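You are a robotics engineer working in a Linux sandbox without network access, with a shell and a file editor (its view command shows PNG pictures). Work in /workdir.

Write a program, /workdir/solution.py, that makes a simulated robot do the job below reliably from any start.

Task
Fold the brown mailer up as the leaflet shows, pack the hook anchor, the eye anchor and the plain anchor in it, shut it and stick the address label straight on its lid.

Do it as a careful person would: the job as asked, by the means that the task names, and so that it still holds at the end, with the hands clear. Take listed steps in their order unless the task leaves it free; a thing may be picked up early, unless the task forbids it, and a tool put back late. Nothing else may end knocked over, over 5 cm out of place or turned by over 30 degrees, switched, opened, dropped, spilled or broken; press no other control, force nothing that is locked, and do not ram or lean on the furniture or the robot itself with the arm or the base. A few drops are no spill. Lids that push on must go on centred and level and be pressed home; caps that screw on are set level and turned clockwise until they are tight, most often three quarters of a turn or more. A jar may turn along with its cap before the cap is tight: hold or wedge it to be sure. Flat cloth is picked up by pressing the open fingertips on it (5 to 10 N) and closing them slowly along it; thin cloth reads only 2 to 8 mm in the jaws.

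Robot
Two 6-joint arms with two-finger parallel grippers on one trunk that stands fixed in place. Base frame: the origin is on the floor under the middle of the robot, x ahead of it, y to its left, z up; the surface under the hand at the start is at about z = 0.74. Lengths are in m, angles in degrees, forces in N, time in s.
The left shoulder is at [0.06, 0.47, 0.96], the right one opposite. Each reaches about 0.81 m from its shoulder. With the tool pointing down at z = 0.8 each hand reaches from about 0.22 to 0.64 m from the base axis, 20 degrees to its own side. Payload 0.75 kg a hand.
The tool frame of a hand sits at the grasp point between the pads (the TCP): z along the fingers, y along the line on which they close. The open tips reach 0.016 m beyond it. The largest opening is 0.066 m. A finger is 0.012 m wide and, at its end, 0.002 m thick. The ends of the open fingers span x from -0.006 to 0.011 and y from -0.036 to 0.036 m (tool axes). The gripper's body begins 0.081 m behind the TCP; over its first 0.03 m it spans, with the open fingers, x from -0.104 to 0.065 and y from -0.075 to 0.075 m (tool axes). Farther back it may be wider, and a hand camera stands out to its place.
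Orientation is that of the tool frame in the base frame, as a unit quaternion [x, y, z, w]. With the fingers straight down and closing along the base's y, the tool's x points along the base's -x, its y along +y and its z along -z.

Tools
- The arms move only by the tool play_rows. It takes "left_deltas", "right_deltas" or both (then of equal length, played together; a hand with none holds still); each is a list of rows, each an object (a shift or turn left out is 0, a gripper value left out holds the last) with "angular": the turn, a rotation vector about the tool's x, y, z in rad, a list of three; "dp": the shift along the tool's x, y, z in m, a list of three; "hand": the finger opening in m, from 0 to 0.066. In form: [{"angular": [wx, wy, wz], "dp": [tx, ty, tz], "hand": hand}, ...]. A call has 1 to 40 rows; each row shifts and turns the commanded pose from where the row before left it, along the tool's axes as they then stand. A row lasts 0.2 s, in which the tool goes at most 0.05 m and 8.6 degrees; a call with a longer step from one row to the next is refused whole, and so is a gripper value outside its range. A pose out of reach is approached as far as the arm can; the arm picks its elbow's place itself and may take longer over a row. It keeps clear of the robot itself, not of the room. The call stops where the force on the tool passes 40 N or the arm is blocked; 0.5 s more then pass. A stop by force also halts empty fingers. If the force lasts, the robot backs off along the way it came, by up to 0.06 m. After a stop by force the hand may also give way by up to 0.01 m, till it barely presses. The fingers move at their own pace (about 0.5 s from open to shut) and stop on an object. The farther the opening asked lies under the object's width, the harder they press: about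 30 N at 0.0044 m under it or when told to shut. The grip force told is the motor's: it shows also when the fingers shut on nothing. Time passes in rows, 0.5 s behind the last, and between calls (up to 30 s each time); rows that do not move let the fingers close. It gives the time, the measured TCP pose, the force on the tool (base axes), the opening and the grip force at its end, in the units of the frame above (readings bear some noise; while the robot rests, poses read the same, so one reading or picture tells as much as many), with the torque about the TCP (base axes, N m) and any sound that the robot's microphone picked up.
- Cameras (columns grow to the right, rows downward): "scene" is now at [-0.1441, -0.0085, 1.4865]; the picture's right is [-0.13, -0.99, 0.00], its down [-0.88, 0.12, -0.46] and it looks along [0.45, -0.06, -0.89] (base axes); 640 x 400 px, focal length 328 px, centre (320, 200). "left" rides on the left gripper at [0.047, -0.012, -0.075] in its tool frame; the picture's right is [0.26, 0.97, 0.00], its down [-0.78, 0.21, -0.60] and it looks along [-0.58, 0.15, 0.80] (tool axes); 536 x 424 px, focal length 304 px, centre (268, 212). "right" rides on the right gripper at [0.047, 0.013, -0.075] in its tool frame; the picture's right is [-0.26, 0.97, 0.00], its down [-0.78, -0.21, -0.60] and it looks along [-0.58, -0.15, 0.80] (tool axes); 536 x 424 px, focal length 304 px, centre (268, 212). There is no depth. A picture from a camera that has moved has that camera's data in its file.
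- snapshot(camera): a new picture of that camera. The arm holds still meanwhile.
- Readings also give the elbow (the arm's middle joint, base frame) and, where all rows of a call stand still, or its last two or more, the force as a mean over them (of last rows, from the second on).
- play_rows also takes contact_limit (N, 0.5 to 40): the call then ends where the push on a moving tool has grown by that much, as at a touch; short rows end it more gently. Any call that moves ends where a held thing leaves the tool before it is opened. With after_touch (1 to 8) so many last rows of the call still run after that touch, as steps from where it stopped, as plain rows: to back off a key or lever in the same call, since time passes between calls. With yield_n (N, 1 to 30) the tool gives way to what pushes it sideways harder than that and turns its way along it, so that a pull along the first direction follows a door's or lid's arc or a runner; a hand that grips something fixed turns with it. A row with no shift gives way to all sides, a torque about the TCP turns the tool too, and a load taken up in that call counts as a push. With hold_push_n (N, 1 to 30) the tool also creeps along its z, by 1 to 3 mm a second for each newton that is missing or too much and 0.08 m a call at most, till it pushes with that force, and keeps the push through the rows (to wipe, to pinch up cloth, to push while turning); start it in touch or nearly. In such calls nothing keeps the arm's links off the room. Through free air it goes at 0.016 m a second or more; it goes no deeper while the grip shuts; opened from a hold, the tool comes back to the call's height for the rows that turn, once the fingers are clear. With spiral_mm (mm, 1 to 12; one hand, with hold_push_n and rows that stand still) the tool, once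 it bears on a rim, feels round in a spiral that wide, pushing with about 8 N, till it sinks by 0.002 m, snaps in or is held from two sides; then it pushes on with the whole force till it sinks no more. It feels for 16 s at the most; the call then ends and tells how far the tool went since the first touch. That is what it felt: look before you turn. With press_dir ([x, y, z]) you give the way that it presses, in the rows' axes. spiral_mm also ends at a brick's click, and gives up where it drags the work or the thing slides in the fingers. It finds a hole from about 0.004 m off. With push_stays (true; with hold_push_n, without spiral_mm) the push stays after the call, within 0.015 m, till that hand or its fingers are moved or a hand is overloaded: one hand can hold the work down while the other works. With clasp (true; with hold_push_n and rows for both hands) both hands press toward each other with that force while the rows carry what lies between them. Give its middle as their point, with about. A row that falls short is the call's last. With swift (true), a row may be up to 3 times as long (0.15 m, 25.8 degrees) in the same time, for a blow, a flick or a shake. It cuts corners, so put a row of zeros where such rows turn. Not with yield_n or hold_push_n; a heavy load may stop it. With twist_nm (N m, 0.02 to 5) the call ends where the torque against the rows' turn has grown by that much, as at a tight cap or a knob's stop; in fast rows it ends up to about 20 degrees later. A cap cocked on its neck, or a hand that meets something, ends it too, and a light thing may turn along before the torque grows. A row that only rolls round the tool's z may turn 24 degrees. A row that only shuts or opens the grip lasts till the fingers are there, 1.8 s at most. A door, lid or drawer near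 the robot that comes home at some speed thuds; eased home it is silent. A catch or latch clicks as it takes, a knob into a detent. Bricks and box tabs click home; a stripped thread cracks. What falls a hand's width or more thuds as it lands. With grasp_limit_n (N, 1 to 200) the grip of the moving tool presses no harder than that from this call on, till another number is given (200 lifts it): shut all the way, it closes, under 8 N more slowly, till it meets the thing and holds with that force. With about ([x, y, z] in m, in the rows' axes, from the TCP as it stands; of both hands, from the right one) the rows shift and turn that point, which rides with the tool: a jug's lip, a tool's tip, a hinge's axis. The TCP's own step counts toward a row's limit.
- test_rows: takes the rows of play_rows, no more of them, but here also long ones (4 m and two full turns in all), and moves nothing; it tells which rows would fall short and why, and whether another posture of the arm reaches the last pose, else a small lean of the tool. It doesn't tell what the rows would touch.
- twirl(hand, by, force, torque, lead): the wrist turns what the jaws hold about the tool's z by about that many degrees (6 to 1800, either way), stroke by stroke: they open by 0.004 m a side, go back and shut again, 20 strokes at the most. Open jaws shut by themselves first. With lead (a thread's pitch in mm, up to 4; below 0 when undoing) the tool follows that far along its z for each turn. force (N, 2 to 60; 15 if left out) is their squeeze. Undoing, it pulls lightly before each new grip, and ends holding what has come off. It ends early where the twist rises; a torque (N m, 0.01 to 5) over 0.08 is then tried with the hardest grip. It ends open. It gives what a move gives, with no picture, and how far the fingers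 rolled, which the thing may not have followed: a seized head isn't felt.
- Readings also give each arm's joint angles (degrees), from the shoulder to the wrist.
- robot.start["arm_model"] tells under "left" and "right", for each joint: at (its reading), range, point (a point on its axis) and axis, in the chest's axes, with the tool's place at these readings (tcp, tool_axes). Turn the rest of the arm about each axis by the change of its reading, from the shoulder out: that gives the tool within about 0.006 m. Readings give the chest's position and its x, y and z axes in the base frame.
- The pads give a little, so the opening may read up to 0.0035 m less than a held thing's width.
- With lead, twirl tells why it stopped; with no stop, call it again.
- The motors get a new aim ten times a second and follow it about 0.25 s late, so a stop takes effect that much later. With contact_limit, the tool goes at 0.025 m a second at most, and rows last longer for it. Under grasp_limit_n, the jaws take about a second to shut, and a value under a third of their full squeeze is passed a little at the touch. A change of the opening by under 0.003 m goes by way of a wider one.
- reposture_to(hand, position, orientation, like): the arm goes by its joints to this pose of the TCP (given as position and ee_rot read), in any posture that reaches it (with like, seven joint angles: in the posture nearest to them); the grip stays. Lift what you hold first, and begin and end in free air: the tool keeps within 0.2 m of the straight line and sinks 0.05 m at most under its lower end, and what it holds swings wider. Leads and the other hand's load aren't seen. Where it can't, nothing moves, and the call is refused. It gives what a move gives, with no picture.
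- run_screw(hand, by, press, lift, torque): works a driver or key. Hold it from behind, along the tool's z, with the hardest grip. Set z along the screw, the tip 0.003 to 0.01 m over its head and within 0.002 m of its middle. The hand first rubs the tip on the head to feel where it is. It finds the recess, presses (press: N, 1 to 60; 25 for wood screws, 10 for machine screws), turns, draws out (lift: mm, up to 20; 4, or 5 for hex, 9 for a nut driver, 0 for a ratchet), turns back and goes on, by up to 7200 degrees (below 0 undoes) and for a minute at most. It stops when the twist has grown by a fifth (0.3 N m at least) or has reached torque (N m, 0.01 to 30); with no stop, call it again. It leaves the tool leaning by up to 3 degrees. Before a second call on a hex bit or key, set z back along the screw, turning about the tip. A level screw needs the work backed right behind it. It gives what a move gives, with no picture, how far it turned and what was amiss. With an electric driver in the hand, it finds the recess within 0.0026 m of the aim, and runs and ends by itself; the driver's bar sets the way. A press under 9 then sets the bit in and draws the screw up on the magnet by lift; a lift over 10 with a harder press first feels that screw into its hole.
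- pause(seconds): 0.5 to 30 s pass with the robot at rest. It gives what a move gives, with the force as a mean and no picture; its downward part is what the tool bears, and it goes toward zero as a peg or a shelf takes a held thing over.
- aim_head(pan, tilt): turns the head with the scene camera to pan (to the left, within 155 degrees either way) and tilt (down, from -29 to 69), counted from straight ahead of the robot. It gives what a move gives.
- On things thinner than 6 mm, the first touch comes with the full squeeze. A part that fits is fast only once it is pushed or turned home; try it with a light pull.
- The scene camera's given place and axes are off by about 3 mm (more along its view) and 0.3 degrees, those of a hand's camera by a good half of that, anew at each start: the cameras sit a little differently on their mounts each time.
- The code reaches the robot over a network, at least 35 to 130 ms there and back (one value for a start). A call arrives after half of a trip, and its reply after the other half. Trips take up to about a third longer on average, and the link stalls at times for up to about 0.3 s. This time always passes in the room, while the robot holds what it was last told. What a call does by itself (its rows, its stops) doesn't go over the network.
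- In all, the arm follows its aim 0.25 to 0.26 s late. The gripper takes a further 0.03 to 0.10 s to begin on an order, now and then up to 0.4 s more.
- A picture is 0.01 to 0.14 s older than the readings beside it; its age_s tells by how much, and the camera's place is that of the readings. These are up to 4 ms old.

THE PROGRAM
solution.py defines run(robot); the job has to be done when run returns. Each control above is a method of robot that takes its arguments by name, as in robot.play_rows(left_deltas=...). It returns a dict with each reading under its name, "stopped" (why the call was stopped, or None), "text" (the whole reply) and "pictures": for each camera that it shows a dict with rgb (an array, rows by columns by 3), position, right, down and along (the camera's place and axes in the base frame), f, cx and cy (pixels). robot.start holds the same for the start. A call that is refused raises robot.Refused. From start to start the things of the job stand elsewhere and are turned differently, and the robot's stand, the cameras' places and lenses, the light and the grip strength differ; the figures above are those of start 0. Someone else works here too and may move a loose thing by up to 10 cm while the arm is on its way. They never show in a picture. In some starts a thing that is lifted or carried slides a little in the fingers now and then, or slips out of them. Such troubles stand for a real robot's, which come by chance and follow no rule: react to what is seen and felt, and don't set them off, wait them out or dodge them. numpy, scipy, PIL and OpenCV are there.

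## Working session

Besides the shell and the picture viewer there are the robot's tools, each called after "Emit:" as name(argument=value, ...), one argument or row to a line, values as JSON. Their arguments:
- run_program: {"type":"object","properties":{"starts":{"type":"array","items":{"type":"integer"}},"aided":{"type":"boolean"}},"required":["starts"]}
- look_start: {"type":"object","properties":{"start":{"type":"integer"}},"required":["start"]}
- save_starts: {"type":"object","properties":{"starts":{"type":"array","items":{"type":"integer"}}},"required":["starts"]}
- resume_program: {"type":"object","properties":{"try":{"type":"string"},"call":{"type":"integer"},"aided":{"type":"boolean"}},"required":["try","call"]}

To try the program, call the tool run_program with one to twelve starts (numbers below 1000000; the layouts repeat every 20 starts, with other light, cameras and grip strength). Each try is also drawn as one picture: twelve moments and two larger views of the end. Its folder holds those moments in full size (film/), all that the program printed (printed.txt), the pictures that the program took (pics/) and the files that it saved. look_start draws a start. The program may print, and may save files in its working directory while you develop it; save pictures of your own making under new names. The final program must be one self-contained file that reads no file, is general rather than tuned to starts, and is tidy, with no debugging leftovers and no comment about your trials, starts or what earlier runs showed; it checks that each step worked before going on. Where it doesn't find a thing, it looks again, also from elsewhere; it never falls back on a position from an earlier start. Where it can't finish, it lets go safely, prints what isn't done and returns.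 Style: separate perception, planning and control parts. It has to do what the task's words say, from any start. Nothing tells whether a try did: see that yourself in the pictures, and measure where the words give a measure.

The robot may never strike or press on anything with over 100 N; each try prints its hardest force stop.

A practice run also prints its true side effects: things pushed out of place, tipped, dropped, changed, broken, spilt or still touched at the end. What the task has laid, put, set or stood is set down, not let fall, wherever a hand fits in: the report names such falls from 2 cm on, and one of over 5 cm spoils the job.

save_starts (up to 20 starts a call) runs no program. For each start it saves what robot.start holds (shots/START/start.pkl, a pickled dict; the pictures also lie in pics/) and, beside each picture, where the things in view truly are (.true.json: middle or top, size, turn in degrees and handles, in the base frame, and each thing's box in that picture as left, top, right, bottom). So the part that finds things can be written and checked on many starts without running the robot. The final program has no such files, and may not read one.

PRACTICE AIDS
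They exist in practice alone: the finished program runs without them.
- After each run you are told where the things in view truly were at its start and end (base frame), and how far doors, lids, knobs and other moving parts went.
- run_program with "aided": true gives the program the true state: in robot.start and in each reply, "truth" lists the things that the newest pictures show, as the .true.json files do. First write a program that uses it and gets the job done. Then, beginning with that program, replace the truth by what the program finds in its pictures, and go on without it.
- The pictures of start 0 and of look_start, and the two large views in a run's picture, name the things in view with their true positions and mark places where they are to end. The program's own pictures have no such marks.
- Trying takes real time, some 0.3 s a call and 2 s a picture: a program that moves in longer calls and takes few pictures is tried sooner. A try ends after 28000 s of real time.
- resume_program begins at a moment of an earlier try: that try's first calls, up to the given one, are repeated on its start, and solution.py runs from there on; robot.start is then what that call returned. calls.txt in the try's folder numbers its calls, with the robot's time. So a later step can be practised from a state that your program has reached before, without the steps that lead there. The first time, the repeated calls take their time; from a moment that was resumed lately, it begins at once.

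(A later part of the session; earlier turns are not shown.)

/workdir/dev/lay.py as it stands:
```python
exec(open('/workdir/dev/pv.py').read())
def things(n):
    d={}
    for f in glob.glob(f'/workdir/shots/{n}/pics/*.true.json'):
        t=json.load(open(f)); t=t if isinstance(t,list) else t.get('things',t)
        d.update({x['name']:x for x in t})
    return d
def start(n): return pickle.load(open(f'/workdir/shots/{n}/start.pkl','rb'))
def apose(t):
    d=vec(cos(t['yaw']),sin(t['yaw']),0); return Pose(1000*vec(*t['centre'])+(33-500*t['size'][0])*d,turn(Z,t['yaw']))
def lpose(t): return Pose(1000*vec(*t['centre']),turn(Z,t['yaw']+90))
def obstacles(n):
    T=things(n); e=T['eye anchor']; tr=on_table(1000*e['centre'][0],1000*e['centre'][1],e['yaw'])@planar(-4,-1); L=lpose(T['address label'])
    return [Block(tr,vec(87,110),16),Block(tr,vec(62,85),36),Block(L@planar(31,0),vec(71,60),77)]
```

```bash
cd /workdir && for r in 035 036 037 038 039 040 041; do echo == $r; grep -E "Ro=(8|9)|tab|click" runs/${r}_start18/printed.txt | sed -E 's/lfe[=~][-0-9]+ //; s/lbe[=~][-0-9]+ //; s/rfe[=~]90 //; s/rbe[=~]90 //; s/Ro=90 //' | cut -c1-150 | head -22; done; sed -n 274,314p old/src1/z_dev.py | cut -c1-230
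```

```text
== 035
111 in r(-9,-175,47) e(-1,0,1) F(-0,-1,-7) w66.1 | F=87 B=84 rfe=89 rbe=89 Ro=8 Rt=4 Ri=20 box(2,2,1 y-1 t0)
119 up r(-9,-125,90) e(0,-0,-1) F(-6,-8,2) w52.2 | F=87 B=84 rfe=89 rbe=89 Ro=81 Rt=4 Ri=21 box(2,2,1 y-1 t0)
120 ((68, 88), 25, 52) r(-7,-94,76) e(2,-2,-1) F(-6,-10,4) w51.9 | F=87 B=84 Rt=19 Ri=36 box(2,2,1 y-1 t0)
121 ((58, 76), 25, 52) r(-7,-82,66) e(3,-1,1) F(-6,-9,4) w52.2 | F=87 B=84 Rt=38 Ri=36 box(2,2,1 y-1 t0)
122 ((52, 62), 25, 53) r(-6,-77,52) e(3,-1,1) F(-4,-8,5) w52.0 | F=87 B=84 Rt=57 Ri=36 box(2,2,1 y-1 t0)
123 ((54, 45), 21, 49) r(-7,-78,37) e(2,-1,0) F(-5,-7,4) w52.0 | F=87 B=84 Rt=79 Ri=34 box(2,2,1 y-1 t0)
124 ((62, 31), 15, 40) r(-7,-81,29) e(2,0,3) F(-5,-8,5) w38.1 | F=87 B=84 rfe=91 Rt=92 Ri=42 box(2,3,1 y-1 t0)
125 ((76, 22), 8, 25) r(-7,-86,22) e(0,0,0) F(6,8,-1) w27.7 | F=87 B=86 Rt=96 Ri=58 box(2,3,1 y-1 t0)
126 ((90, 20), 3, 10) r(-5,-91,29) e(3,4,10) F(-7,-8,2) w16.6 | F=87 B=86 rfe=89 rbe=89 Lo=2 Ro=89 Rt=80 Ri=88 box(3,3,5 y-1 t2)
127 shut r(-5,-92,28) e(4,3,9) F(-3,-5,1) w8.6 | F=87 B=86 Rt=72 Ri=108 box(5,5,4 y-1 t1)
129  | F=87 B=86 Rt=72 Ri=108 box(5,5,4 y-1 t1)
== 036
130 still r(-7,-94,23) e(1,1,3) F(-5,-9,4) w8.7 | F=87 B=85 Rt=70 Ri=111 box(3,3,1 y-1 t0)
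131 down 16 r(-7,-94,23) e(1,1,7) F(-7,-13,10) w8.7 | F=87 B=85 Rt=70 Ri=110 box(3,3,1 y-1 t0)
132 down 13 r(-7,-94,22) e(1,1,9) F(-1,-4,15) w8.9 | F=87 B=85 Rt=75 Ri=105 box(3,3,1 y-1 t0)
133 down 10 r(-6,-94,21) e(2,1,11) F(-5,-9,18) w8.3 | F=87 B=85 Rt=80 Ri=101 box(3,3,1 y-1 t0)
134 down 7 r(-6,-94,21) e(2,1,14) F(-2,-8,21) w8.4 | F=87 B=85 Rt=80 Ri=101 box(3,3,1 y-1 t0)
135 open14 r(-7,-91,11) e(1,4,4) F(-2,-4,4) w14.5 | F=87 B=85 Rt=79 Ri=100 box(3,3,1 y-1 t0)
136 open24 r(-8,-90,11) e(0,5,4) F(-1,-3,3) w23.7 | F=87 B=85 Rt=79 Ri=100 box(3,3,1 y-1 t0)
== 037
119 over r(-7,-76,51) e(3,0,1) F(-5,-7,5) w56.6 | F=87 B=84 Rt=61 Ri=32 box(2,2,1 y-1 t0)
120 ((60, 30), 15, 44) r(-8,-80,26) e(0,1,2) F(-5,-7,4) w44.1 | F=87 B=84 rfe=89 rbe=89 Ro=88 Rt=91 Ri=42 box(2,2,1 y-1 t0)
121 ((76, 20), 8, 26) r(-8,-86,20) e(0,0,0) F(4,8,1) w29.2 | F=87 B=85 Rt=94 Ri=59 box(2,2,1 y-1 t0)
122 again r(-11,-90,17) e(-3,-1,-1) F(2,2,3) w26.4 | F=87 B=85 rfe=89 rbe=89 Ro=89 Rt=96 Ri=65 box(2,2,1 y-1 t0)
123 ((89, 16), 3, 12) r(-9,-93,19) e(0,0,0) F(4,4,-1) w15.7 | F=87 B=85 Rt=70 Ri=108 box(4,4,1 y-1 t0)
124 again r(-10,-94,19) e(0,0,0) F(-5,-7,2) w12.5 | F=87 B=85 Rt=70 Ri=108 box(4,4,1 y-1 t0)
125 shut r(-10,-94,18) e(0,-0,-0) F(2,5,9) w8.3 | F=87 B=85 Rt=71 Ri=109 box(4,3,2 y-1 t0)
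127 carry r(-5,-207,18) e(1,-1,-0) F(6,5,0) w8.3 | F=87 B=85 Rt=73 Ri=107 box(10,-109,6 y-1 t3)
127 moved r(-9,-94,18) e(1,-1,-0) F(6,6,0) w8.3 | F=87 B=85 Rt=73 Ri=107 box(5,4,6 y0 t3)
128 up r(-7,-94,90) e(1,1,0) F(0,0,-5) w30.1 | F=87 B=85 Rt=74 Ri=105 box(5,3,1 y0 t0)
131 top r(-6,-98,61) e(2,-3,-1) F(1,1,8) w0.0 | F=87 B=85 Rt=79 Ri=100 box(1,3,3 y0 t1)
132 off r(-6,-95,90) e(2,0,0) F(-0,-1,-5) w0.0 | F=87 B=85 Rt=80 Ri=99 box(1,3,1 y0 t0)
134 hold r(-7,-32,3) e(1,-2,-2) F(-2,0,13) w0.0 | F=87 B=85 Rt=80 Ri=99 box(1,3,1 y0 t0)
137 over l(1,181,19) e(7,-7,9) F(-7,7,2) w66.3 | F=87 B=85 Rt=80 Ri=99 box(0,3,1 y1 t0)
139  | F=87 B=85 Lt=7 Rt=80 Li=36 Ri=99 box(0,2,1 y-0 t0)
140 free l(-5,187,81) e(1,2,-2) F(7,-13,-3) w66.0 | F=87 B=85 Rt=80 Li=15 Ri=99 box(0,2,1 y-0 t0)
145 ear l(23,61,6) e(-8,2,-10) F(-3,5,6) w0.0 | F=87 B=83 Rt=80 Li~4 Ri=99 lw~-2 box(0,1,1 y1 t0)
147 free l(16,160,45) e(-6,2,-11) F(6,-5,-7) w0.0 | F=87 B~83 Rt=80 Li=12 Ri=99 lw~-2 box(0,1,1 y1 t0)
152 ear l(-26,63,13) e(4,4,-3) F(-7,9,3) w0.3 | F=87 B=83 Rt=80 Li=12 Ri=99 lw~-2 box(0,3,0 y0 t0)
154 free l(-20,160,51) e(1,3,-5) F(7,-5,-6) w0.3 | F=86 B=83 Rt=80 Li=12 Ri=99 lw~-2 box(0,3,0 y0 t0)
158 low l(-5,201,21) e(3,0,-1) F(-7,3,5) w65.6 | F=86 B=83 Rt=80 Li=12 Ri=99 lw~-2 box(0,2,0 y1 t0)
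159 in l(-8,176,43) e(-0,1,-3) F(-0,1,-8) w65.6 | F=86 B=83 Lo=3 Lt=6 Rt=80 Li=23 Ri=99 lw~-2 box(0,2,0 y1 t0)
== 038
119 over r(-7,-75,50) e(2,1,0) F(-5,-7,5) w56.7 | F=87 B=84 Rt=61 Ri=32 box(2,2,1 y-1 t0)
120 in r(-5,-90,21) e(3,5,6) F(-5,-8,8) w20.4 | F=87 B=85 rfe=89 rbe=89 Ro=89 Rt=92 Ri=70 box(2,2,1 y-1 t0)
120  l(-4,44,4) e(2,2,-1) F(0,-1,19) w0.2 | F=87 B=85 rfe=89 rbe=89 Ro=89 Rt=92 Ri=70 box(2,2,1 y-1 t0)
121 shut r(-5,-90,21) e(3,5,6) F(0,2,13) w19.8 | F=87 B=85 rfe=89 rbe=89 Ro=89 Rt=91 Ri=73 box(2,2,1 y-1 t0)
== 039
119 over r(-7,-76,50) e(2,-0,0) F(-5,-7,5) w56.6 | F=87 B=84 Rt=62 Ri=32 box(2,2,1 y-1 t0)
120 low r(-8,-81,16) e(1,2,2) F(-4,-6,3) w43.1 | F=87 B=85 Rt=94 Ri=48 box(2,2,1 y-1 t0)
122 in r(-9,-95,28) e(-1,1,-2) F(1,4,-6) w11.8 | F=87 B=85 Rt=70 Ri=108 box(1,2,1 y-1 t0)
122  l(-5,44,4) e(1,3,-1) F(7,-9,9) w0.2 | F=87 B=85 Rt=70 Ri=108 box(1,2,1 y-1 t0)
123 shut r(-9,-96,29) e(-1,0,-1) F(-3,0,-2) w8.7 | F=87 B=85 Rt=70 Ri=110 box(1,2,2 y-1 t0)
124 down r(-9,-95,28) e(-1,1,-2) F(3,7,13) w8.6 | F=87 B=85 Rt=71 Ri=110 box(1,2,1 y-1 t0)
125 up r(-10,-96,77) e(-2,-1,-3) F(1,-0,-4) w29.4 | F=87 B=85 Rt=70 Ri=109 box(1,2,1 y-1 t0)
126 over r(-9,-94,68) e(-1,-3,-4) F(7,8,-4) w0.0 | F=87 B=85 Rt=70 Ri=109 box(1,2,1 y-1 t0)
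127 top r(-9,-92,62) e(-1,-0,0) F(-5,-2,5) w0.0 | F=87 B=85 Rt=70 Ri=109 box(1,2,1 y-1 t0)
128 top r(-8,-92,62) e(-0,-0,-0) F(3,10,15) w0.0 | F=87 B=85 Rt=70 Ri=108 box(1,2,1 y-1 t0)
129 off r(-11,-90,75) e(-3,1,-0) F(-0,1,-5) w0.0 | F=87 B=85 Rt=70 Ri=109 box(1,2,1 y-1 t0)
130 over r(23,-93,74) e(3,-2,2) F(-7,-7,1) w0.0 | F=87 B=85 Rt=70 Ri=109 box(1,2,1 y-1 t0)
131 top r(18,-91,61) e(-2,1,-1) F(-4,-2,7) w0.0 | F=87 B=86 Lid=2 Rt=70 Ri=109 rw=2 box(1,2,1 y-1 t0)
132 top r(20,-91,60) e(-0,1,-2) F(1,7,15) w0.0 | F=87 B=86 Lid=3 Rt=70 Ri=108 rw=3 box(1,2,1 y-1 t0)
133 off r(15,-89,72) e(-5,2,-3) F(-0,0,-4) w0.0 | F=87 B=86 Rt=70 Ri=108 box(1,2,1 y-1 t0)
== 040
136 over r(-7,-81,84) e(1,-1,-1) F(6,6,-4) w65.8 | F=87 B=85 Rt=81 Ri=98 box(0,2,1 y-1 t0)
138 over r(-7,-92,69) e(1,-0,-1) F(-0,1,4) w0.1 | F=87 B=85 Rt=81 Ri=98 box(0,4,1 y0 t0)
     tab [89.5, 80.8, 98.4] [-90.9   2. ]
139 top r(-8,-93,61) e(-0,-1,-0) F(0,-1,3) w0.1 | F=87 B=85 Rt=81 Ri=98 box(0,1,1 y0 t0)
     tab [89.6, 80.8, 98.4] [-90.9   2. ]
140 top r(-8,-93,60) e(-0,-2,-1) F(-2,-0,7) w0.1 | F=87 B=85 Rt=81 Ri=98 box(0,1,2 y0 t0)
     tab [89.6, 80.8, 98.4] [-90.9   2. ]
141 top r(-8,-94,60) e(0,-2,-1) F(2,3,13) w0.1 | F=87 B=85 Rt=81 Ri=98 box(0,1,3 y0 t1)
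     tab [89.6, 80.9, 98.3] [-90.9   2. ]
142 top r(-8,-97,59) e(0,-5,-2) F(-1,1,16) w0.1 | F=87 B=85 Rt=89 Ri=91 box(0,1,7 y0 t4)
     tab [89.5, 89.4, 91.0] [-92.   1.]
143 top r(-7,-98,58) e(1,-7,-3) F(0,3,23) w0.1 | F=87 B=85 Rt=94 Ri=86 box(0,1,10 y0 t5)
     tab [89.6, 94.2, 86.2] [-92.    0.5]
144 off r(-9,-89,75) e(-1,2,0) F(-1,-0,-5) w0.1 | F=87 B=85 rbe=89 Rt=94 Ri=86 box(0,-3,2 y0 t0)
     tab [89.5, 93.7, 85.6] [-90.9   0.5]
== 041
     tab [89.9, 70.7, 109.4] [-92.1   3.1]
125 up r(-9,-96,68) e(-1,-1,-4) F(1,-1,-6) w23.5 | F=87 B=85 Rt=70 Ri=109 box(1,2,1 y-1 t0)
     tab [89.8, 69.5, 108.8] [-90.3   3.3]
126 over r(-8,-92,67) e(-0,-1,-1) F(-5,-8,2) w3.3 | F=87 B=85 Rt=70 Ri=109 box(1,2,1 y-1 t0)
     tab [89.8, 69.5, 108.7] [-90.2   3.3]
127 top r(-9,-93,63) e(-1,-2,1) F(-5,-4,10) w2.9 | F=87 B=85 Rt=70 Ri=109 box(1,2,1 y-1 t0)
     tab [89.8, 69.6, 108.6] [-90.2   3.3]
128 top r(-9,-92,63) e(-1,-1,1) F(-2,-0,16) w2.9 | F=87 B=85 Rt=70 Ri=108 box(1,2,1 y-1 t0)
     tab [89.8, 69.7, 108.5] [-90.2   3.3]
129 top r(-9,-93,63) e(-1,-2,1) F(0,6,22) w3.2 | F=87 B=85 Rt=70 Ri=108 box(1,2,1 y-1 t0)
     tab [89.8, 69.7, 108.5] [-90.2   3.3]
130 top r(-9,-93,63) e(-1,-2,1) F(-7,-2,27) w2.9 | F=87 B=85 Rt=70 Ri=108 box(1,2,1 y-1 t0)
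     tab [89.7, 69.8, 108.4] [-90.2   3.3]
131 top r(-9,-93,62) e(-1,-2,0) F(-5,-1,32) w2.9 | F=87 B=85 Rt=70 Ri=108 box(1,2,1 y-1 t0)
     tab [89.7, 69.9, 108.3] [-90.2   3.3]
132 off r(-8,-91,73) e(-0,0,-2) F(3,3,-5) w3.0 | F=87 B=85 Rt=70 Ri=109 box(1,2,1 y-1 t0)
     tab [89.8, 69.6, 108.6] [-90.2   3.3]
132  l(-6,45,4) e(0,4,-1) F(5,-5,11) w0.2 | F=87 B=85 Rt=70 Ri=109 box(1,2,1 y-1 t0)
        print([l for l in A.robot.last['text'].split('\n') if not l.startswith(('left','right','chest','head','clock'))])
    go(A,side,Way(gap=0),Way(),Way(),Way(force=-8*Z),Way(),tag='shut')
    print([l for l in A.robot.last['text'].split('\n') if not l.startswith(('left','right','chest','head','clock'))],[k for k in A.robot.last if not k.startswith(('left','right'))])
def carry(A,side,target):
    T=A.goal(side); rel=A.frame.inv@target; rel=Pose(rel.p*[1,1,0],rel.R); G=rel@T
    go(A,side,Way(force=0*Z),Way(G.p,G.R,speed=15),Way(),tag='carry')
    A.bel.put(target,3,1.5); A.frame=A.bel.place
def roll_side(A,side,u=-8):
    def W(I,l,g,speed=6):
        R=side_R(side,l); return Way(vec(u,side*I[0],I[1])-side*R[:,1]*g/2,R,g,speed)
    A.move(side,W((215,100),25,52,20),W((205,60),25,52,20),learn=True)
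    go(A,side,*[W((101+120*cos(a),120*sin(a)-18),25,52,10) for a in (42,55,65,78,90)],*[W(*x) for x in (((83,98),25,52),((68,88),25,52),((58,76),25,54),((50,62),25,57))],tag='over')
    go(A,side,*[W(*x) for x in (((51,45),21,54),((60,30),15,44),((76,20),8,26),((89,16),3,12))],tag='in'); log(A,'',[-side])
    go(A,side,Way(gap=0),Way(),Way(),Way(force=-8*Z),Way(),tag='shut')
def roll_side(A,side,u=-8):
    def W(I,l,g,speed=6):
        R=side_R(side,l); return Way(vec(u,side*I[0],I[1])-side*R[:,1]*g/2,R,g,speed)
    A.move(side,W((215,100),25,52,20),W((205,60),25,52,20),learn=True)
    go(A,side,*[W((101+120*cos(a),120*sin(a)-18),25,52,10) for a in (42,55,65,78,90)],*[W(*x) for x in (((83,98),25,52),((68,88),25,52),((58,76),25,54),((50,62),25,57))],tag='over')
    go(A,side,*[W(*x) for x in (((51,45),21,54),((55,28),16,50),((62,19),12,43))],tag='low')
    go(A,side,*[W(*x) for x in (((76,22),7,28),((90,30),3,12))],tag='in'); log(A,'',[-side])
    go(A,side,Way(gap=6),Way(),Way(),tag='shut')
    go(A,side,Way(force=-15*Z),Way(),tag='down')
def tab(A,side):
    a=tangles(A); print('     tab',[a[(k,side)] for k in('outer','top','inner')],folded(('inner',side),a)(vec(0,side*222,1.5))[1:].round(1))
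TURNED=vec(50,30,100,30,45,-130)
def roll_side(A,side,u=-8):
    def W(I,l,g,speed=6):
        R=ori(side,0,l,np.interp(I[0],(110,205),(-90,-72))); return Way(vec(u,side*I[0],I[1])-side*R[:,1]*g/2,R,g,speed)
    w=W((190,135),15,OPEN)
    A.move(side,Way(w.p+[0,0,10])); A.reposture(side,w.p,w.R,TURNED)
    A.move(side,W((200,110),20,OPEN,20),learn=True); A.bel.doubt(1.5,.5); look(A,side)
    A.move(side,W((215,100),22,52,20),W((205,60),22,52,20),learn=True)
    go(A,side,*[W((101+120*cos(a),120*sin(a)-18),25,52,10) for a in (42,55,65,78,90)],*[W(*x) for x in (((83,98),25,52),((68,88),25,52),((58,76),25,54),((50,62),25,57))],tag='over')
    go(A,side,*[W(*x) for x in (((51,45),21,54),((55,28),16,50),((62,19),12,43),((76,22),8,28),((89,30),5,12))],tag='in'); tab(A,side)
    c=vec(u,side*95,30)
    for k in range(2):
        go(A,side,Way(c,side_R(side,5,0),0,force=0*Z),Way(),Way(),tag='shut'); tab(A,side)
        go(A,side,Way(force=-8*Z),Way(R=side_R(side,0,0)),Way(),tag='0'); tab(A,side)
        go(A,side,Way(R=side_R(side,-7,0)),Way(),tag='-7'); tab(A,side)
        go(A,side,Way(gap=14,force=0*Z),Way(),Way(R=side_R(side,5,0)),tag='loose'); tab(A,side)
```

```bash
cd /workdir && ls dev && cat dev/rv.py | head -40 && cat dev/dry2.py | head -90
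```

```text
base0.py
base1.py
base2.py
bk.py
clear.py
drag.py
dry.py
dry2.py
ev.py
f1.py
f2.py
f3.py
f4.py
f5.py
fit0.py
fm.py
kin.py
lab.py
lay.py
lid.py
o1.py
opt.py
pv.py
q.py
rect.py
rv.py
s1.py
s2.py
s3.py
show.py
slot.py
t1.py
t2.py
t3.py
t4.py
why.py
# tools for looking at a run of the Job
exec(open('/workdir/dev/lay.py').read()); exec(open('/workdir/src/e_job.py').read())
_z=open('/workdir/src/z_dev.py').read(); exec(_z[_z.index('SH='):_z.index('def plain')])
def rdir(run): return glob.glob(f'/workdir/runs/{run}*')[0]
def ld(run,name): return unpack(pickle.load(open(f'{rdir(run)}/{name}.pkl','rb')))
def toview(d): return View({**d['pic'],'rgb':cv2.imdecode(d['pic']['rgb'],-1)})
def getlook(run,n):
    d=ld(run,f'v{n}'); B=Belief(); B.__dict__.update(d['belief']); return toview(d),B,d
# dry run of the Job on a layout, with a robot that follows exactly and eyes that know
exec(open('/workdir/dev/lay.py').read()); exec(open('/workdir/src/e_job.py').read())
import traceback
src=open('/workdir/dev/clear.py').read(); exec(src[src.index('def poly_pts'):src.index('Q0=')])
PTS={n:p[::2] for n,p in PTS.items()}
GP={}
def gp(g):
    g=int(g/6)*6+3
    if g not in GP: GP[g]=gpts(g)[::2]
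    return GP[g]
class Fake:
    class Refused(Exception): pass
    def __init__(s,n):
        s.start=start(n); s.t=0; s.calls=0; s.pics=0; s.q={k:np.delete(s.start[HAND[k]+'_joint angles'],2) for k in HAND}; s.gap={k:66 for k in HAND}; s.worst={}; s.job=None; s.O=obstacles(n); s.width={}; s.rep=0
        s.start=s.reply()
    def reply(s):
        r={'stopped':None,'text':'click click','pictures':{}}; s.calls+=1
        for k,q in s.q.items():
            T=forward(k,q)@Pose(-TIP,np.eye(3)); n=HAND[k]
            r.update({n+'_position':T.p/1000,n+'_ee_rot':Rotation.from_matrix(T.R).as_quat(),n+'_width':max(s.gap[k],0)/1000,n+'_ft_force':[0,0,0],n+'_joint angles':np.insert(q,2,0),n+'_grip_force':0})
        return r
    def check(s,side,kind=''):
        st=[f for f in traceback.extract_stack() if f.filename=='<string>']
        fr=sys._getframe(); part=None; names=[]
        while fr:
            if fr.f_code.co_name=='play' and 'part' in fr.f_locals: part=fr.f_locals['part']
            if fr.f_code.co_name in dir(Job)+['park','prepare'] and not fr.f_code.co_name.startswith('_'): names.append(f'{fr.f_code.co_name}:{fr.f_lineno}')
            fr=fr.f_back
        where=f'{s.step}|{"<".join(n for n in names if not n.startswith("attempt"))}|{part or kind}|{HAND[side]}'
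        q=s.q[side]; T=forward(side,q); g=s.gap[side]; P=gp(g); W=T(P); far=P[:,2]<-30; B=s.job.belief
        m=dict(table=W[far,2].min()-TABLE,plate=MOUNTING_PLATE.distance(W).min(),joint=min((q-JOINT_LOW).min(),(JOINT_HIGH-q).min())+3,q5=abs(q[4]) if kind!='repost' else 99)
        if 'pack' not in s.step: m['tray']=clearance(W,s.O[:2])
        else: m['tray']=clearance(W[far],s.O[:2])
        m['feeder']=clearance(W if 'stick' not in s.step else W[far],s.O[2:])
        o=forward(-side,s.q[-side])
        if np.linalg.norm(o.p-T.p)<400: m['other']=min(d.min() for d in gdist(T.inv(o(gp(s.gap[-side]))),g).values())-5
        if part in(None,'hover','near') or 'pack' in s.step:
            F=fold(B.angles); L=T.inv@B.place
            if np.linalg.norm(L.p)<480:
              for n in PANELS:
                D=gdist((L@F[n])(PTS[n]),g,0); k=min(D,key=lambda k:D[k].min()); d=D[k].min()-1.5
                m['card '+nm(n)+' '+k]=d+(7 if part in('near','work') and k=='finger' else 0)
        for k,v in m.items():
            if v<8 and v<s.worst.get((where,k),(99,))[0]: s.worst[where,k]=(v,B.place.inv(T.p).round(),q.round())
    def pause(s,seconds): s.t+=seconds; return s.reply()
    def reposture_to(s,hand,like,**k):
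        side=1 if hand=='left' else -1; s.t+=4; a=s.q[side]; b=np.delete(like,2); s.rep+=1
        A,B_=forward(side,a)(-TIP),forward(side,b)(-TIP)
        for x in np.linspace(0,1,16):
            s.q[side]=a+x*(b-a); s.check(side,'repost'); p=forward(side,s.q[side])(-TIP); d=np.linalg.norm(np.linspace(A,B_,20)-p,axis=1).min()
            if 200-d<s.worst.get((s.step,'dev'),(20,))[0]: s.worst[s.step,'dev']=(200-d,a.round(),b.round())
        return s.reply()
    def play_rows(s,**k): s.t+=0.7+0.2*len(k.get('left_deltas') or k.get('right_deltas')); return s.reply()
    def snapshot(s,camera): return s.reply()
    def aim_head(s,**k): return s.reply()
def dry(n,verbose=True):
    F=Fake(n); T=things(n); job=Job(F); F.job=job; E=job.eyes; B=job.belief; B.put(tbox(T.values()),0,0)
    row0=Arm.row_to
    def row_to(self,goal,gap,force):
        r=row0(self,goal,gap,force); F.q[self.side]=self.q_goal; F.gap[self.side]=gap; F.check(self.side); return r
    Arm.row_to=row_to
    def look(side): F.pics+=1; job.arms.frame=B.place; B.doubts.update({k:min(v,2) for k,v in B.doubts.items()})
    def survey():
        F.pics+=1; job.arms.frame=B.place; E.tray=F.O[0]; E.feeder=lpose(T['address label'])
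    E.look=look; E.survey=survey; E.view=lambda side:None
    E.anchor=lambda a:(lambda p:planar(*p.p[:2],p.yaw,TABLE+16))(apose(T[a.name+' anchor']))
    G=globals(); G['find_anchor']=lambda v,a,p,r,*k:(1,p); G['find_feeder']=lambda v,p,*a:p; G['find_label']=lambda v,p,*a:p[0]
    job.hands.holds=lambda *a:True
    sites=[]
    if 'cs0' not in G: G['cs0']=choose_site
    def cs(here,wish,angles,plans,*a):
        r=cs0(here,wish,angles,plans,*a)
        if r is None and not all(within_reach(p,here) for p in plans): print(n,'NO SITE',F.step,[i for i,p in enumerate(plans) if not within_reach(p,here)])
        return r
    G['choose_site']=cs
    for name,step in job.steps():
        if B.angles['back']>50 and 'label' not in name: B.angles['back']=84
        F.step=name; t=F.t; p=B.place
        try: job.hands.park(); survey(); step()
        except Failed as e: print(n,'FAILED',name,e,[f'{f.name}:{f.lineno}' for f in traceback.extract_tb(e.__traceback__)][1:]); break
        if np.linalg.norm(p.p-B.place.p)>1: sites.append(f'{name[:12]}({B.place.p[0]:.0f},{B.place.p[1]:.0f},{B.place.yaw:.0f})')
    Arm.row_to=row0
    print(n,'time',round(F.t),'calls',F.calls,'pics',F.pics,'repostures',F.rep,*sites,flush=True)
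    return F
if __name__=='__main__':
    lim=float(sys.argv[1])
    for n in map(int,sys.argv[2:]):
        F=dry(n)
        for (w,k),v in F.worst.items():
            if v[0]<lim: print('   ',k,round(v[0]),w,v[1],v[2] if k in('joint','q5','dev') else '')
```

```bash
cd /workdir && cat src/b_percept.py
```

```text
# ======================================================================================
# Perception: pictures, and the mailer in them
# ======================================================================================

FINGER_SLICES = (((-5.5, 5.5), (0, 2), -0.5), ((-10, 7.5), (0, 7), 12), ((-22, 16), (2, 19), 45),
                 ((-30, 20), (4, 38), 62), ((-30, 20), (6, 46), 85))


class View:
    """A picture with its camera, whose pose is in the base frame."""

    def __init__(self, picture):
        axes = np.column_stack([picture[key] for key in ('right', 'down', 'along')])
        self.pose = Pose(1000 * vec(*picture['position']), Rotation.from_matrix(axes).as_matrix())
        self.f, self.centre = picture['f'], vec(picture['cx'], picture['cy']) - 0.5
        self.rgb = np.asarray(picture['rgb'])[..., :3].astype(np.float32)
        log = np.log(self.rgb + 6)
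        self.light = log.mean(2)
        self.warmth = log[..., 0] - log[..., 2]
        smooth, tint = (cv2.GaussianBlur(x, (0, 0), 1) for x in (self.rgb, self.warmth))
        dark = smooth.max(2) < 75
        black = dark & (tint < np.percentile(tint[dark], 35) + 0.3) if dark.any() else dark
        black = cv2.morphologyEx(black.astype(np.uint8), cv2.MORPH_OPEN, np.ones((4, 4)))
        self.robot = cv2.dilate(black, np.ones((7, 7))).astype(np.float32)

    def cover_fingers(self, mount, gap):
        """Marks where a hand's camera sees its own fingers."""
        for flip in (1, -1):
            corners = [(x, flip * (gap / 2 + y), -back)
                       for xs, ys, back in FINGER_SLICES for x in xs for y in ys]
            pixels = np.clip(self.pixels(mount.inv(corners)), -4000, 4000).astype(np.int32)
            cv2.fillConvexPoly(self.robot, cv2.convexHull(pixels), 1)

    def pixels(self, points):
        """Pixels of points given in the camera's frame."""
        return points[..., :2] / np.maximum(points[..., 2:], 1) * self.f + self.centre

    def project(self, points):
        return self.pixels(self.pose.inv(points))

    def rays(self, pixels):
        pixels = np.asarray(pixels, float)
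        rays = np.concatenate([(pixels - self.centre) / self.f, np.ones_like(pixels[..., :1])], -1)
        return rays @ self.pose.R.T

    def cast(self, pixels, height):
        """Where the rays through pixels meet a level plane."""
        rays = self.rays(pixels)
        return self.pose.p + rays * (height - self.pose.p[2]) / rays[..., 2:]

    @staticmethod
    def sample(image, pixels, outside=np.nan):
        flat = pixels.reshape(len(pixels), -1, 2).astype(np.float32)
        values = cv2.remap(np.asarray(image, np.float32), flat[..., 0], flat[..., 1],
                           cv2.INTER_LINEAR, borderValue=(outside,) * 4)
        return values.reshape(pixels.shape[:-1] + image.shape[2:])


def build_marks():
    """The lines of each panel: (start, end, whether it is the panel's crease)."""
    marks = {name: [] for name in PANELS}
    for name, panel in PANELS.items():
        creases = [other for key, other in PANELS.items() if name in (key, other.parent)
                   and other.parent is not None]
        outline = np.c_[panel.outline, np.full(len(panel.outline), CARD / 2)]
        if np.cross(outline, np.roll(outline, -1, 0))[:, 2].sum() < 0:
            outline = outline[::-1]
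        for a, b in zip(outline, np.roll(outline, -1, 0)):
            on = [c for c in creases
                  if np.abs(np.cross(np.array([a, b]) - c.point, c.axis)).max() < 0.1]
            if not on or on[0] is panel:
                marks[name].append((a, b, bool(on)))
    return marks


MARKS = build_marks()


def within(outline, points, margin):
    """Which points lie inside a convex outline, or within margin of it."""
    hull = cv2.convexHull(outline.astype(np.float32))[:, 0]
    sides = np.roll(hull, -1, 0) - hull
    normals = sides[:, ::-1] * [1, -1] / np.linalg.norm(sides, axis=1, keepdims=True)
    return ((points[:, None, :2] - hull) * normals).sum(2).max(1) < margin


class Sketch:
    """Short pieces of the mailer's lines that a camera sees; `seen` is the mailer's pose
    in the camera's frame."""

    def __init__(self, view, seen, angles, panels=NAMES):
        self.pitch = np.clip(7000 / np.linalg.norm(seen.p), 8, 14)
        eye, places = seen.inv.p, fold(angles)
        rows = [row for name in panels for mark in MARKS[name]
                for row in self.cut(view, seen @ places[name], name, angles.get(name, 0), *mark)]
        self.count = len(rows)
        if rows:
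            self.owner, self.beside, self.flat, self.along, self.scored = map(np.array, zip(*rows))
            shown = ~self.hidden(self.place(self.flat, angles), eye, places)
            for key in ('owner', 'beside', 'flat', 'along', 'scored'):
                setattr(self, key, getattr(self, key)[shown])
            self.count = int(shown.sum())

    def cut(self, view, seen, name, angle, a, b, crease):
        """The pieces of one line, moved out to where it shows on the thick card."""
        along, sight = unit(b - a), seen.inv.p - (a + b) / 2
        outward, offset = np.cross(along, Z), np.sign(sight[2]) * Z
        if crease and angle > 12:
            inside = turn(PANELS[name].axis, -angle / 2) @ Z
            hollow = min(sight[2], sight @ turn(PANELS[name].axis, -angle) @ Z) > 0
            offset = inside / max(cos(angle / 2), 0.5) if hollow else -1.2 * inside
        elif abs(sight[2]) < 0.08 * np.linalg.norm(sight) and sight @ outward < 0:
            return []
        dense = np.linspace(a, b, int(np.linalg.norm(b - a)) + 2) + CARD / 2 * offset
        local = seen(dense)
        pixels = view.pixels(local)
        walked = np.r_[0, np.cumsum(np.linalg.norm(np.diff(pixels, axis=0), axis=1))]
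        count = min(int(walked[-1] / self.pitch + 0.6), len(dense))
        middles = np.searchsorted(walked, (np.arange(count) + 0.5) * walked[-1] / max(count, 1))
        beside = NAMES.index(PANELS[name].parent if crease else name)
        return [(NAMES.index(name), beside, dense[i], along, crease and angle <= 12)
                for i in np.unique(middles)
                if local[i, 2] > 30 and (np.abs(pixels[i] / view.centre - 1) < 1).all()]

    def hidden(self, points, eye, places):
        result = np.zeros(len(points), bool)
        for index, name in enumerate(NAMES):
            p, e = (places[name].inv(x) - CARD / 2 * Z for x in (points, eye))
            crosses = (p[:, 2] * e[2] < 0) & (self.owner != index) & (self.beside != index)
            p = p[crosses]
            result[crosses] |= within(PANELS[name].outline,
                                      p + (e - p) * p[:, 2:] / (p[:, 2:] - e[2]), 1.5)
        return result

    def place(self, flat, angles):
        points, places = np.empty_like(flat), fold(angles)
        for index in np.unique(self.owner):
            points[self.owner == index] = places[NAMES[index]](flat[self.owner == index])
        return points


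def saturated(x):
    return x ** 2 / (1 + x ** 2)


class Probes(Sketch):
    """A sketch with the lines that the picture shows within `reach` pixels of each piece."""

    MOST_LINES = 10

    def __init__(self, view, seen, angles, reach, panels=NAMES):
        super().__init__(view, seen, angles, panels)
        self.view = view
        if not self.count:
            return

        def pixels(flat):
            return view.pixels(seen(self.place(flat, angles)))

        self.origin = pixels(self.flat)
        tangent = pixels(self.flat + 0.5 * self.along) - self.origin
        tangent /= np.linalg.norm(tangent, axis=1, keepdims=True)
        self.normal = tangent @ [[0, 1], [-1, 0]]
        outward = pixels(self.flat + np.cross(self.along, Z)) - self.origin
        self.normal *= np.where((outward * self.normal).sum(1) < 0, -1, 1)[:, None]
        rim = pixels(self.flat * [1, 1, -1] + CARD * Z) - self.origin
        shows_rim = ((rim * self.normal).sum(1) > 1.5) & (self.owner == self.beside)
        self.noise = np.hypot(0.8, 0.6 * view.f / seen(self.place(self.flat, angles))[:, 2])
        self.across = np.arange(-reach - 6, reach + 6.1, 0.5)
        grid = (self.origin[:, None, None] + self.across[:, None, None] * self.normal[:, None, None]
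                + np.linspace(-0.43, 0.43, 7)[:, None] * self.pitch * tangent[:, None, None])
        self.free = ndimage.minimum_filter1d(view.sample(view.robot, grid, 1).max(2) < 0.5, 5, 1)
        strength = self.respond(grid, shows_rim) * self.free
        best = np.argsort(-strength, 1)[:, :self.MOST_LINES]
        self.offsets, self.strength = self.across[best], np.take_along_axis(strength, best, 1)

    def respond(self, grid, shows_rim):
        """0 to 1 across each piece: how much it looks like a scored line, or like an edge."""
        light, warmth = (self.view.sample(image, grid, 0).mean(2)
                         for image in (self.view.light, self.view.warmth))
        scale = self.pitch / 14
        line = (ndimage.gaussian_filter1d(light, 7 * scale, 1)
                - ndimage.gaussian_filter1d(light, 2 * scale, 1))
        step, tint = (ndimage.gaussian_filter1d(x, 2.2 * scale, 1, order=1) for x in (light, warmth))
        step = np.where(shows_rim[:, None] & (step > 0), 0, step)
        raw = np.where(self.scored[:, None], line / 0.02, np.hypot(step / 0.012, tint / 0.010))
        return ((raw == ndimage.maximum_filter1d(raw, 5, 1)) & (raw > 0.3)) * saturated(raw)

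    def shifts(self, seen, angles):
        """How far each piece lies from where it was probed, across its line."""
        pixels = self.view.pixels(seen(self.place(self.flat, angles)))
        return ((pixels - self.origin) * self.normal).sum(1)

    def nearness(self, shifts, spread):
        return self.strength * np.exp(-0.5 * ((self.offsets - shifts[..., None]) / spread[:, None]) ** 2)

    def scores(self, shifts, slack=1.2):
        """How well each piece lies on a line; NaN where the picture can't tell."""
        index = np.clip(np.searchsorted(self.across, shifts), 0, len(self.across) - 1)
        return np.where(self.free[np.arange(self.count), index],
                        self.nearness(shifts, slack * self.noise).max(-1), np.nan)


def nudged(pose, x):
    """A pose shifted by x[:3] and turned by x[3:6] in its own axes."""
    return pose @ Pose(x[:3], from_rotvec(np.radians(x[3:6])))


def slope(function, x, h=0.01):
    base = function(x)
    return np.column_stack([(function(x + h * e) - base) / h for e in np.eye(len(x))])


CHANCE = 0.3        # the score of a piece that lies anywhere
Fit = namedtuple('Fit', 'x information score pieces merit panels')


def found(fit):
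    return fit.score > 0.55 and fit.merit > 7


def track(view, seen, angles, prior, loose=(), panels=NAMES):
    """Fits the mailer to a picture: a nudge of `seen`, then changes of the loose creases.

    `prior` is the covariance of these. Many guesses drawn from it are let settle on the
    lines near them; the best one is probed anew."""
    def state(x):
        changed = {name: angles.get(name, 0) + d for name, d in zip(loose, x[6:])}
        return nudged(seen, x), {**angles, **changed}

    x, stiffness, random = np.zeros(len(prior)), np.linalg.inv(prior), np.random.default_rng(0)
    for reach, count, share in ((60, 150, 1.2), (20, 40, 0.3), (6, 1, 0)):
        probes = Probes(view, *state(x), reach, panels)
        if probes.count < 6:
            return Fit(x, 0 * prior, 0, 0, 0, {})
        J = slope(lambda y: probes.shifts(*state(y)), x)
        guesses = x + random.multivariate_normal(0 * x, share ** 2 * prior, count)
        guesses[0] = x
        for blur in np.geomspace(reach / 7, 0.3, 9):
            spread = np.hypot(blur, probes.noise)
            near = probes.nearness((guesses - x) @ J.T, spread)
            total = near.sum(2)
            aim = (near * probes.offsets).sum(2) / np.maximum(total, 1e-9) + J @ x
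            weighted = J.T * (total / (total + 0.15) / (1.3 * spread) ** 2)[:, None]
            information = weighted @ J
            guesses = np.linalg.solve(information + stiffness, weighted @ aim[..., None])[..., 0]
        scores = probes.scores((guesses - x) @ J.T)
        merits = np.nansum(scores - CHANCE, 1) - 0.4 * (guesses @ stiffness * guesses).sum(1)
        best = np.argmax(merits)
        x = guesses[best]
    scores, shown = scores[best], np.isfinite(scores[best])
    swung = np.where(probes.owner == probes.beside, probes.owner, probes.beside)
    return Fit(x, information[best], scores[shown].sum() / max(shown.sum(), 1), shown.sum(), merits[best],
               {name: scores[shown & (swung == index)] for index, name in enumerate(NAMES)})


def belies(fit, name):
    """Whether the picture lacks the lines of a panel that should be in view."""
    scores = fit.panels[name]
    return len(scores) >= 4 and scores.mean() < 0.35


def scan(view, seen, angles, name):
    """The angle at which a crease puts its panel best on the picture's lines, or None."""
    index, merits = NAMES.index(name), {}
    for angle in range(-20, 126, 4):
        probes = Probes(view, seen, {**angles, name: angle}, 10, [name, *children(name)])
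        if probes.count:
            scores = probes.scores(np.zeros(probes.count), 2)[probes.beside == index]
            merits[angle] = np.nansum(scores - 1.4 * CHANCE)
    best = max(merits, key=merits.get, default=None)
    return best if merits and merits[best] > 1.2 else None


def line_maps(view, count):
    """For `count` directions, how near each pixel is to a line that runs that way."""
    maps = []
    y, x = np.mgrid[-7:8, -7:8]
    for angle in np.arange(count) * 180 / count:
        along, across = x * cos(angle) + y * sin(angle), y * cos(angle) - x * sin(angle)
        narrow, wide = (np.exp(-(along / 3) ** 2 / 2 - (across / s) ** 2 / 2) for s in (0.7, 2))
        narrow, wide = narrow / narrow.sum(), wide / wide.sum()
        line = cv2.filter2D(view.light, -1, wide - narrow)
        step = cv2.filter2D(view.light, -1, narrow * across)
        maps.append(saturated(np.hypot(np.maximum(line, 0) / 0.015, step / 0.025)))
    maps = np.array(maps)
    maps = np.maximum(maps - maps.mean(0), 0)
    maps = [cv2.GaussianBlur(cv2.dilate(m, np.ones((3, 3))), (0, 0), 0.8) for m in maps]
    return [(m - cv2.GaussianBlur(m, (0, 0), 6)) * (1 - view.robot) for m in maps]


def sweep(view, around, angles, reach, spin, panels, count=4):
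    """The likeliest places of the mailer within `reach` mm and `spin` degrees of one."""
    maps, rated = line_maps(view, 12), []
    shifts = np.mgrid[-reach:reach + 1:8, -reach:reach + 1:8, 0:1].reshape(3, -1).T
    for yaw in np.arange(-spin, spin + 1, 5):
        place = around @ planar(0, 0, yaw)
        sketch = Sketch(view, view.pose.inv @ place, angles, panels)
        points = place(sketch.place(sketch.flat, angles))
        tangent = (view.project(place(sketch.place(sketch.flat + sketch.along, angles)))
                   - view.project(points))
        ways = np.round(atan2(tangent[:, 1], tangent[:, 0]) / 180 * len(maps)) % len(maps)
        total = sum(view.sample(maps[int(way)], view.project(shifts[:, None] + points[ways == way]),
                                0).sum(1) for way in np.unique(ways))
        rated.append((total.max(), Pose(place.p + shifts[np.argmax(total)], place.R)))
    return [place for _, place in sorted(rated, key=lambda item: -item[0])[:count]]


def nominal_mount(side):
    """A hand camera's pose from the fingertips."""
    axes = [[0.2563 * side, 0.9666, 0], [-0.7754, 0.2059 * side, -0.597],
            [-0.577, 0.1528 * side, 0.8023]]
    return Pose(vec(43.6, -12.45 * side, -91.5), Rotation.from_matrix(np.transpose(axes)).as_matrix())


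FINGER_OUTLINE = np.array([[6.8, 40.4, -11.5], [5.1, 32.9, 0.5], [-4.95, 32.6, -0.2],
                           [-9.65, 33.95, -12.2]])


def measure_mount(view, side):
    """Where a hand camera truly sits, from the outline of the open fingertips."""
    nominal = nominal_mount(side)
    light = cv2.GaussianBlur(np.exp(view.light), (0, 0), 1.2)

    def misfit(shift):
        total = 0
        for flip in (1, -1):
            corners = view.pixels(Pose(nominal.p + shift, nominal.R).inv(FINGER_OUTLINE * [1, flip, 1]))
            for a, b in zip(corners, corners[1:]):
                normal = unit(b - a) @ [[0, 1], [-1, 0]]
                normal *= np.sign((a - corners.mean(0)) @ normal)
                line = np.linspace(a, b, 9)[1:-1]
                outer, inner = view.sample(light, np.array([line + normal, line - normal]), 0)
                total += np.mean(outer - inner)
        return 0.2 * shift @ shift - total

    guesses = np.mgrid[-3:4:1.5, -3:4:1.5, -3:4:3].reshape(3, -1).T
    best = minimize(misfit, min(guesses, key=misfit) + 0.3, method='Powell', options={'xtol': 0.01})
    return Pose(nominal.p + best.x, nominal.R)


SURE, UNKNOWN = 5, 90       # doubts about a crease's angle
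TOPS = [('top', side) for side in HAND]     # too narrow to be looked for by themselves
CREEP = 2                   # how far a bent crease may move between two looks


class Belief:
    """A Kalman filter over both arms' joint offsets, the mailer's place (x, y, z, yaw) and
    the error of the scene camera's pose; and the angles of the mailer's creases."""

    OFFSETS = {LEFT: slice(0, 6), RIGHT: slice(6, 12), SCENE: slice(16, 22)}

    def __init__(self):
        self.x = np.r_[np.zeros(14), TABLE, np.zeros(7)]
        self.P = np.diag(np.r_[[0.6, 0.6, 0.6, 2.5, 2, 3] * 2, 0, 0, 2, 0, 3, 3, 5, [0.3] * 3] ** 2)
        self.mount = {side: nominal_mount(side) for side in HAND}
        self.angles = dict.fromkeys(NAMES, 0.0)
        self.doubts = dict.fromkeys(NAMES, 0.0)

    def offsets(self, side):
        return self.x[self.OFFSETS[side]].copy()

    @staticmethod
    def place_of(x):
        return Pose(x[12:15].copy(), turn(Z, x[15]))

    @property
    def place(self):
        return self.place_of(self.x)

    def put(self, pose, shift, spin):
        """The mailer is about at this pose, give or take so many mm and degrees."""
        self.x[[12, 13, 15]] = pose.p[0], pose.p[1], pose.yaw
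        self.P[[12, 13, 15], [12, 13, 15]] += vec(shift, shift, spin) ** 2

    def doubt(self, shift, spin):
        self.put(self.place, shift, spin)

    def camera(self, side, reading, x=None):
        """A camera's true pose, from its arm's joint angles or the scene camera's read pose."""
        offsets = (self.x if x is None else x)[self.OFFSETS[side]]
        if side == SCENE:
            return nudged(reading, offsets)
        return forward(side, reading + offsets) @ self.mount[side]

    def expect(self, name, angle, doubt):
        """A crease is about at this angle; with a doubt of UNKNOWN it may be anywhere."""
        self.angles[name], self.doubts[name] = angle, doubt

    def known(self):
        """The panels whose places are known."""
        return [name for name in NAMES if all(self.doubts[n] < UNKNOWN for n in lineage(name))]

    def see(self, view, side, reading):
        """Takes in a picture; tells whether the mailer is found in it.

        A crease that is not where it was expected is looked for at all angles."""
        for name, doubt in self.doubts.items():
            self.doubts[name] = doubt and max(doubt, CREEP)
        fit, accept = self.fit(view, side, reading)
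        belied = [name for name in self.known() if self.doubts[name] >= SURE and name not in TOPS
                  and (not found(fit) or belies(fit, name))]
        if belied:
            self.doubts.update(dict.fromkeys(belied, UNKNOWN))
            fit, accept = self.fit(view, side, reading)
        if not found(fit):
            return False
        accept()
        seen, before = self.camera(side, reading).inv @ self.place, self.known()
        for name in NAMES if side != SCENE else ():
            if self.doubts[name] == UNKNOWN and PANELS[name].parent in self.known():
                angle = scan(view, seen, self.angles, name)
                if angle is not None:
                    self.expect(name, angle, SURE)
        if self.known() != before:
            self.fit(view, side, reading)[1]()
        return True

    def fit(self, view, side, reading):
        """The mailer's fit to a picture, and a function that takes it into the belief."""
        loose = [name for name in self.known() if self.doubts[name]]
        P = self.P.copy()
        if side != SCENE:
            joints = np.arange(len(P))[self.OFFSETS[side]]
            P[joints, joints] += vec(0.05, 0.06, 0.06, 0.15, 0.12, 0.15) ** 2
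        seen = self.camera(side, reading).inv @ self.place

        def nudge(x):
            change = seen.inv @ self.camera(side, reading, x).inv @ self.place_of(x)
            return np.r_[change.p, np.degrees(rotvec(change.R))]

        H = slope(nudge, self.x)
        prior = np.diag(np.r_[np.zeros(6), [self.doubts[name] for name in loose]] ** 2)
        prior[:6, :6] = H @ P @ H.T + np.diag([0.1] * 3 + [0.01] * 3)
        fit = track(view, seen, self.angles, prior, loose, self.known())

        def accept():
            gain = P @ H.T @ np.linalg.inv(prior[:6, :6])
            after = np.linalg.inv(np.linalg.inv(prior) + fit.information)
            self.x = self.x + gain @ fit.x[:6]
            self.P = P - gain @ (prior - after)[:6, :6] @ gain.T
            for name, change, variance in zip(loose, fit.x[6:], np.diag(after)[6:]):
                self.expect(name, self.angles[name] + change, np.sqrt(variance))

        return fit, accept

    def search(self, view, around, reach, spin):
        """Looks for the mailer all around a pose, in the scene camera's picture."""
        reading, view.pose = view.pose, self.camera(SCENE, view.pose)
        fits = [(track(view, view.pose.inv @ place, self.angles, np.diag(vec(6, 6, 2, 0.3, 0.3, 3) ** 2),
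                       panels=self.known()), place)
                for place in sweep(view, around, self.angles, reach, spin, self.known())]
        fit, place = max(fits, key=lambda pair: pair[0].merit)
        view.pose = reading
        if not found(fit):
            return False
        self.put(nudged(place, fit.x), 8, 3)
        return self.see(view, SCENE, reading)
```

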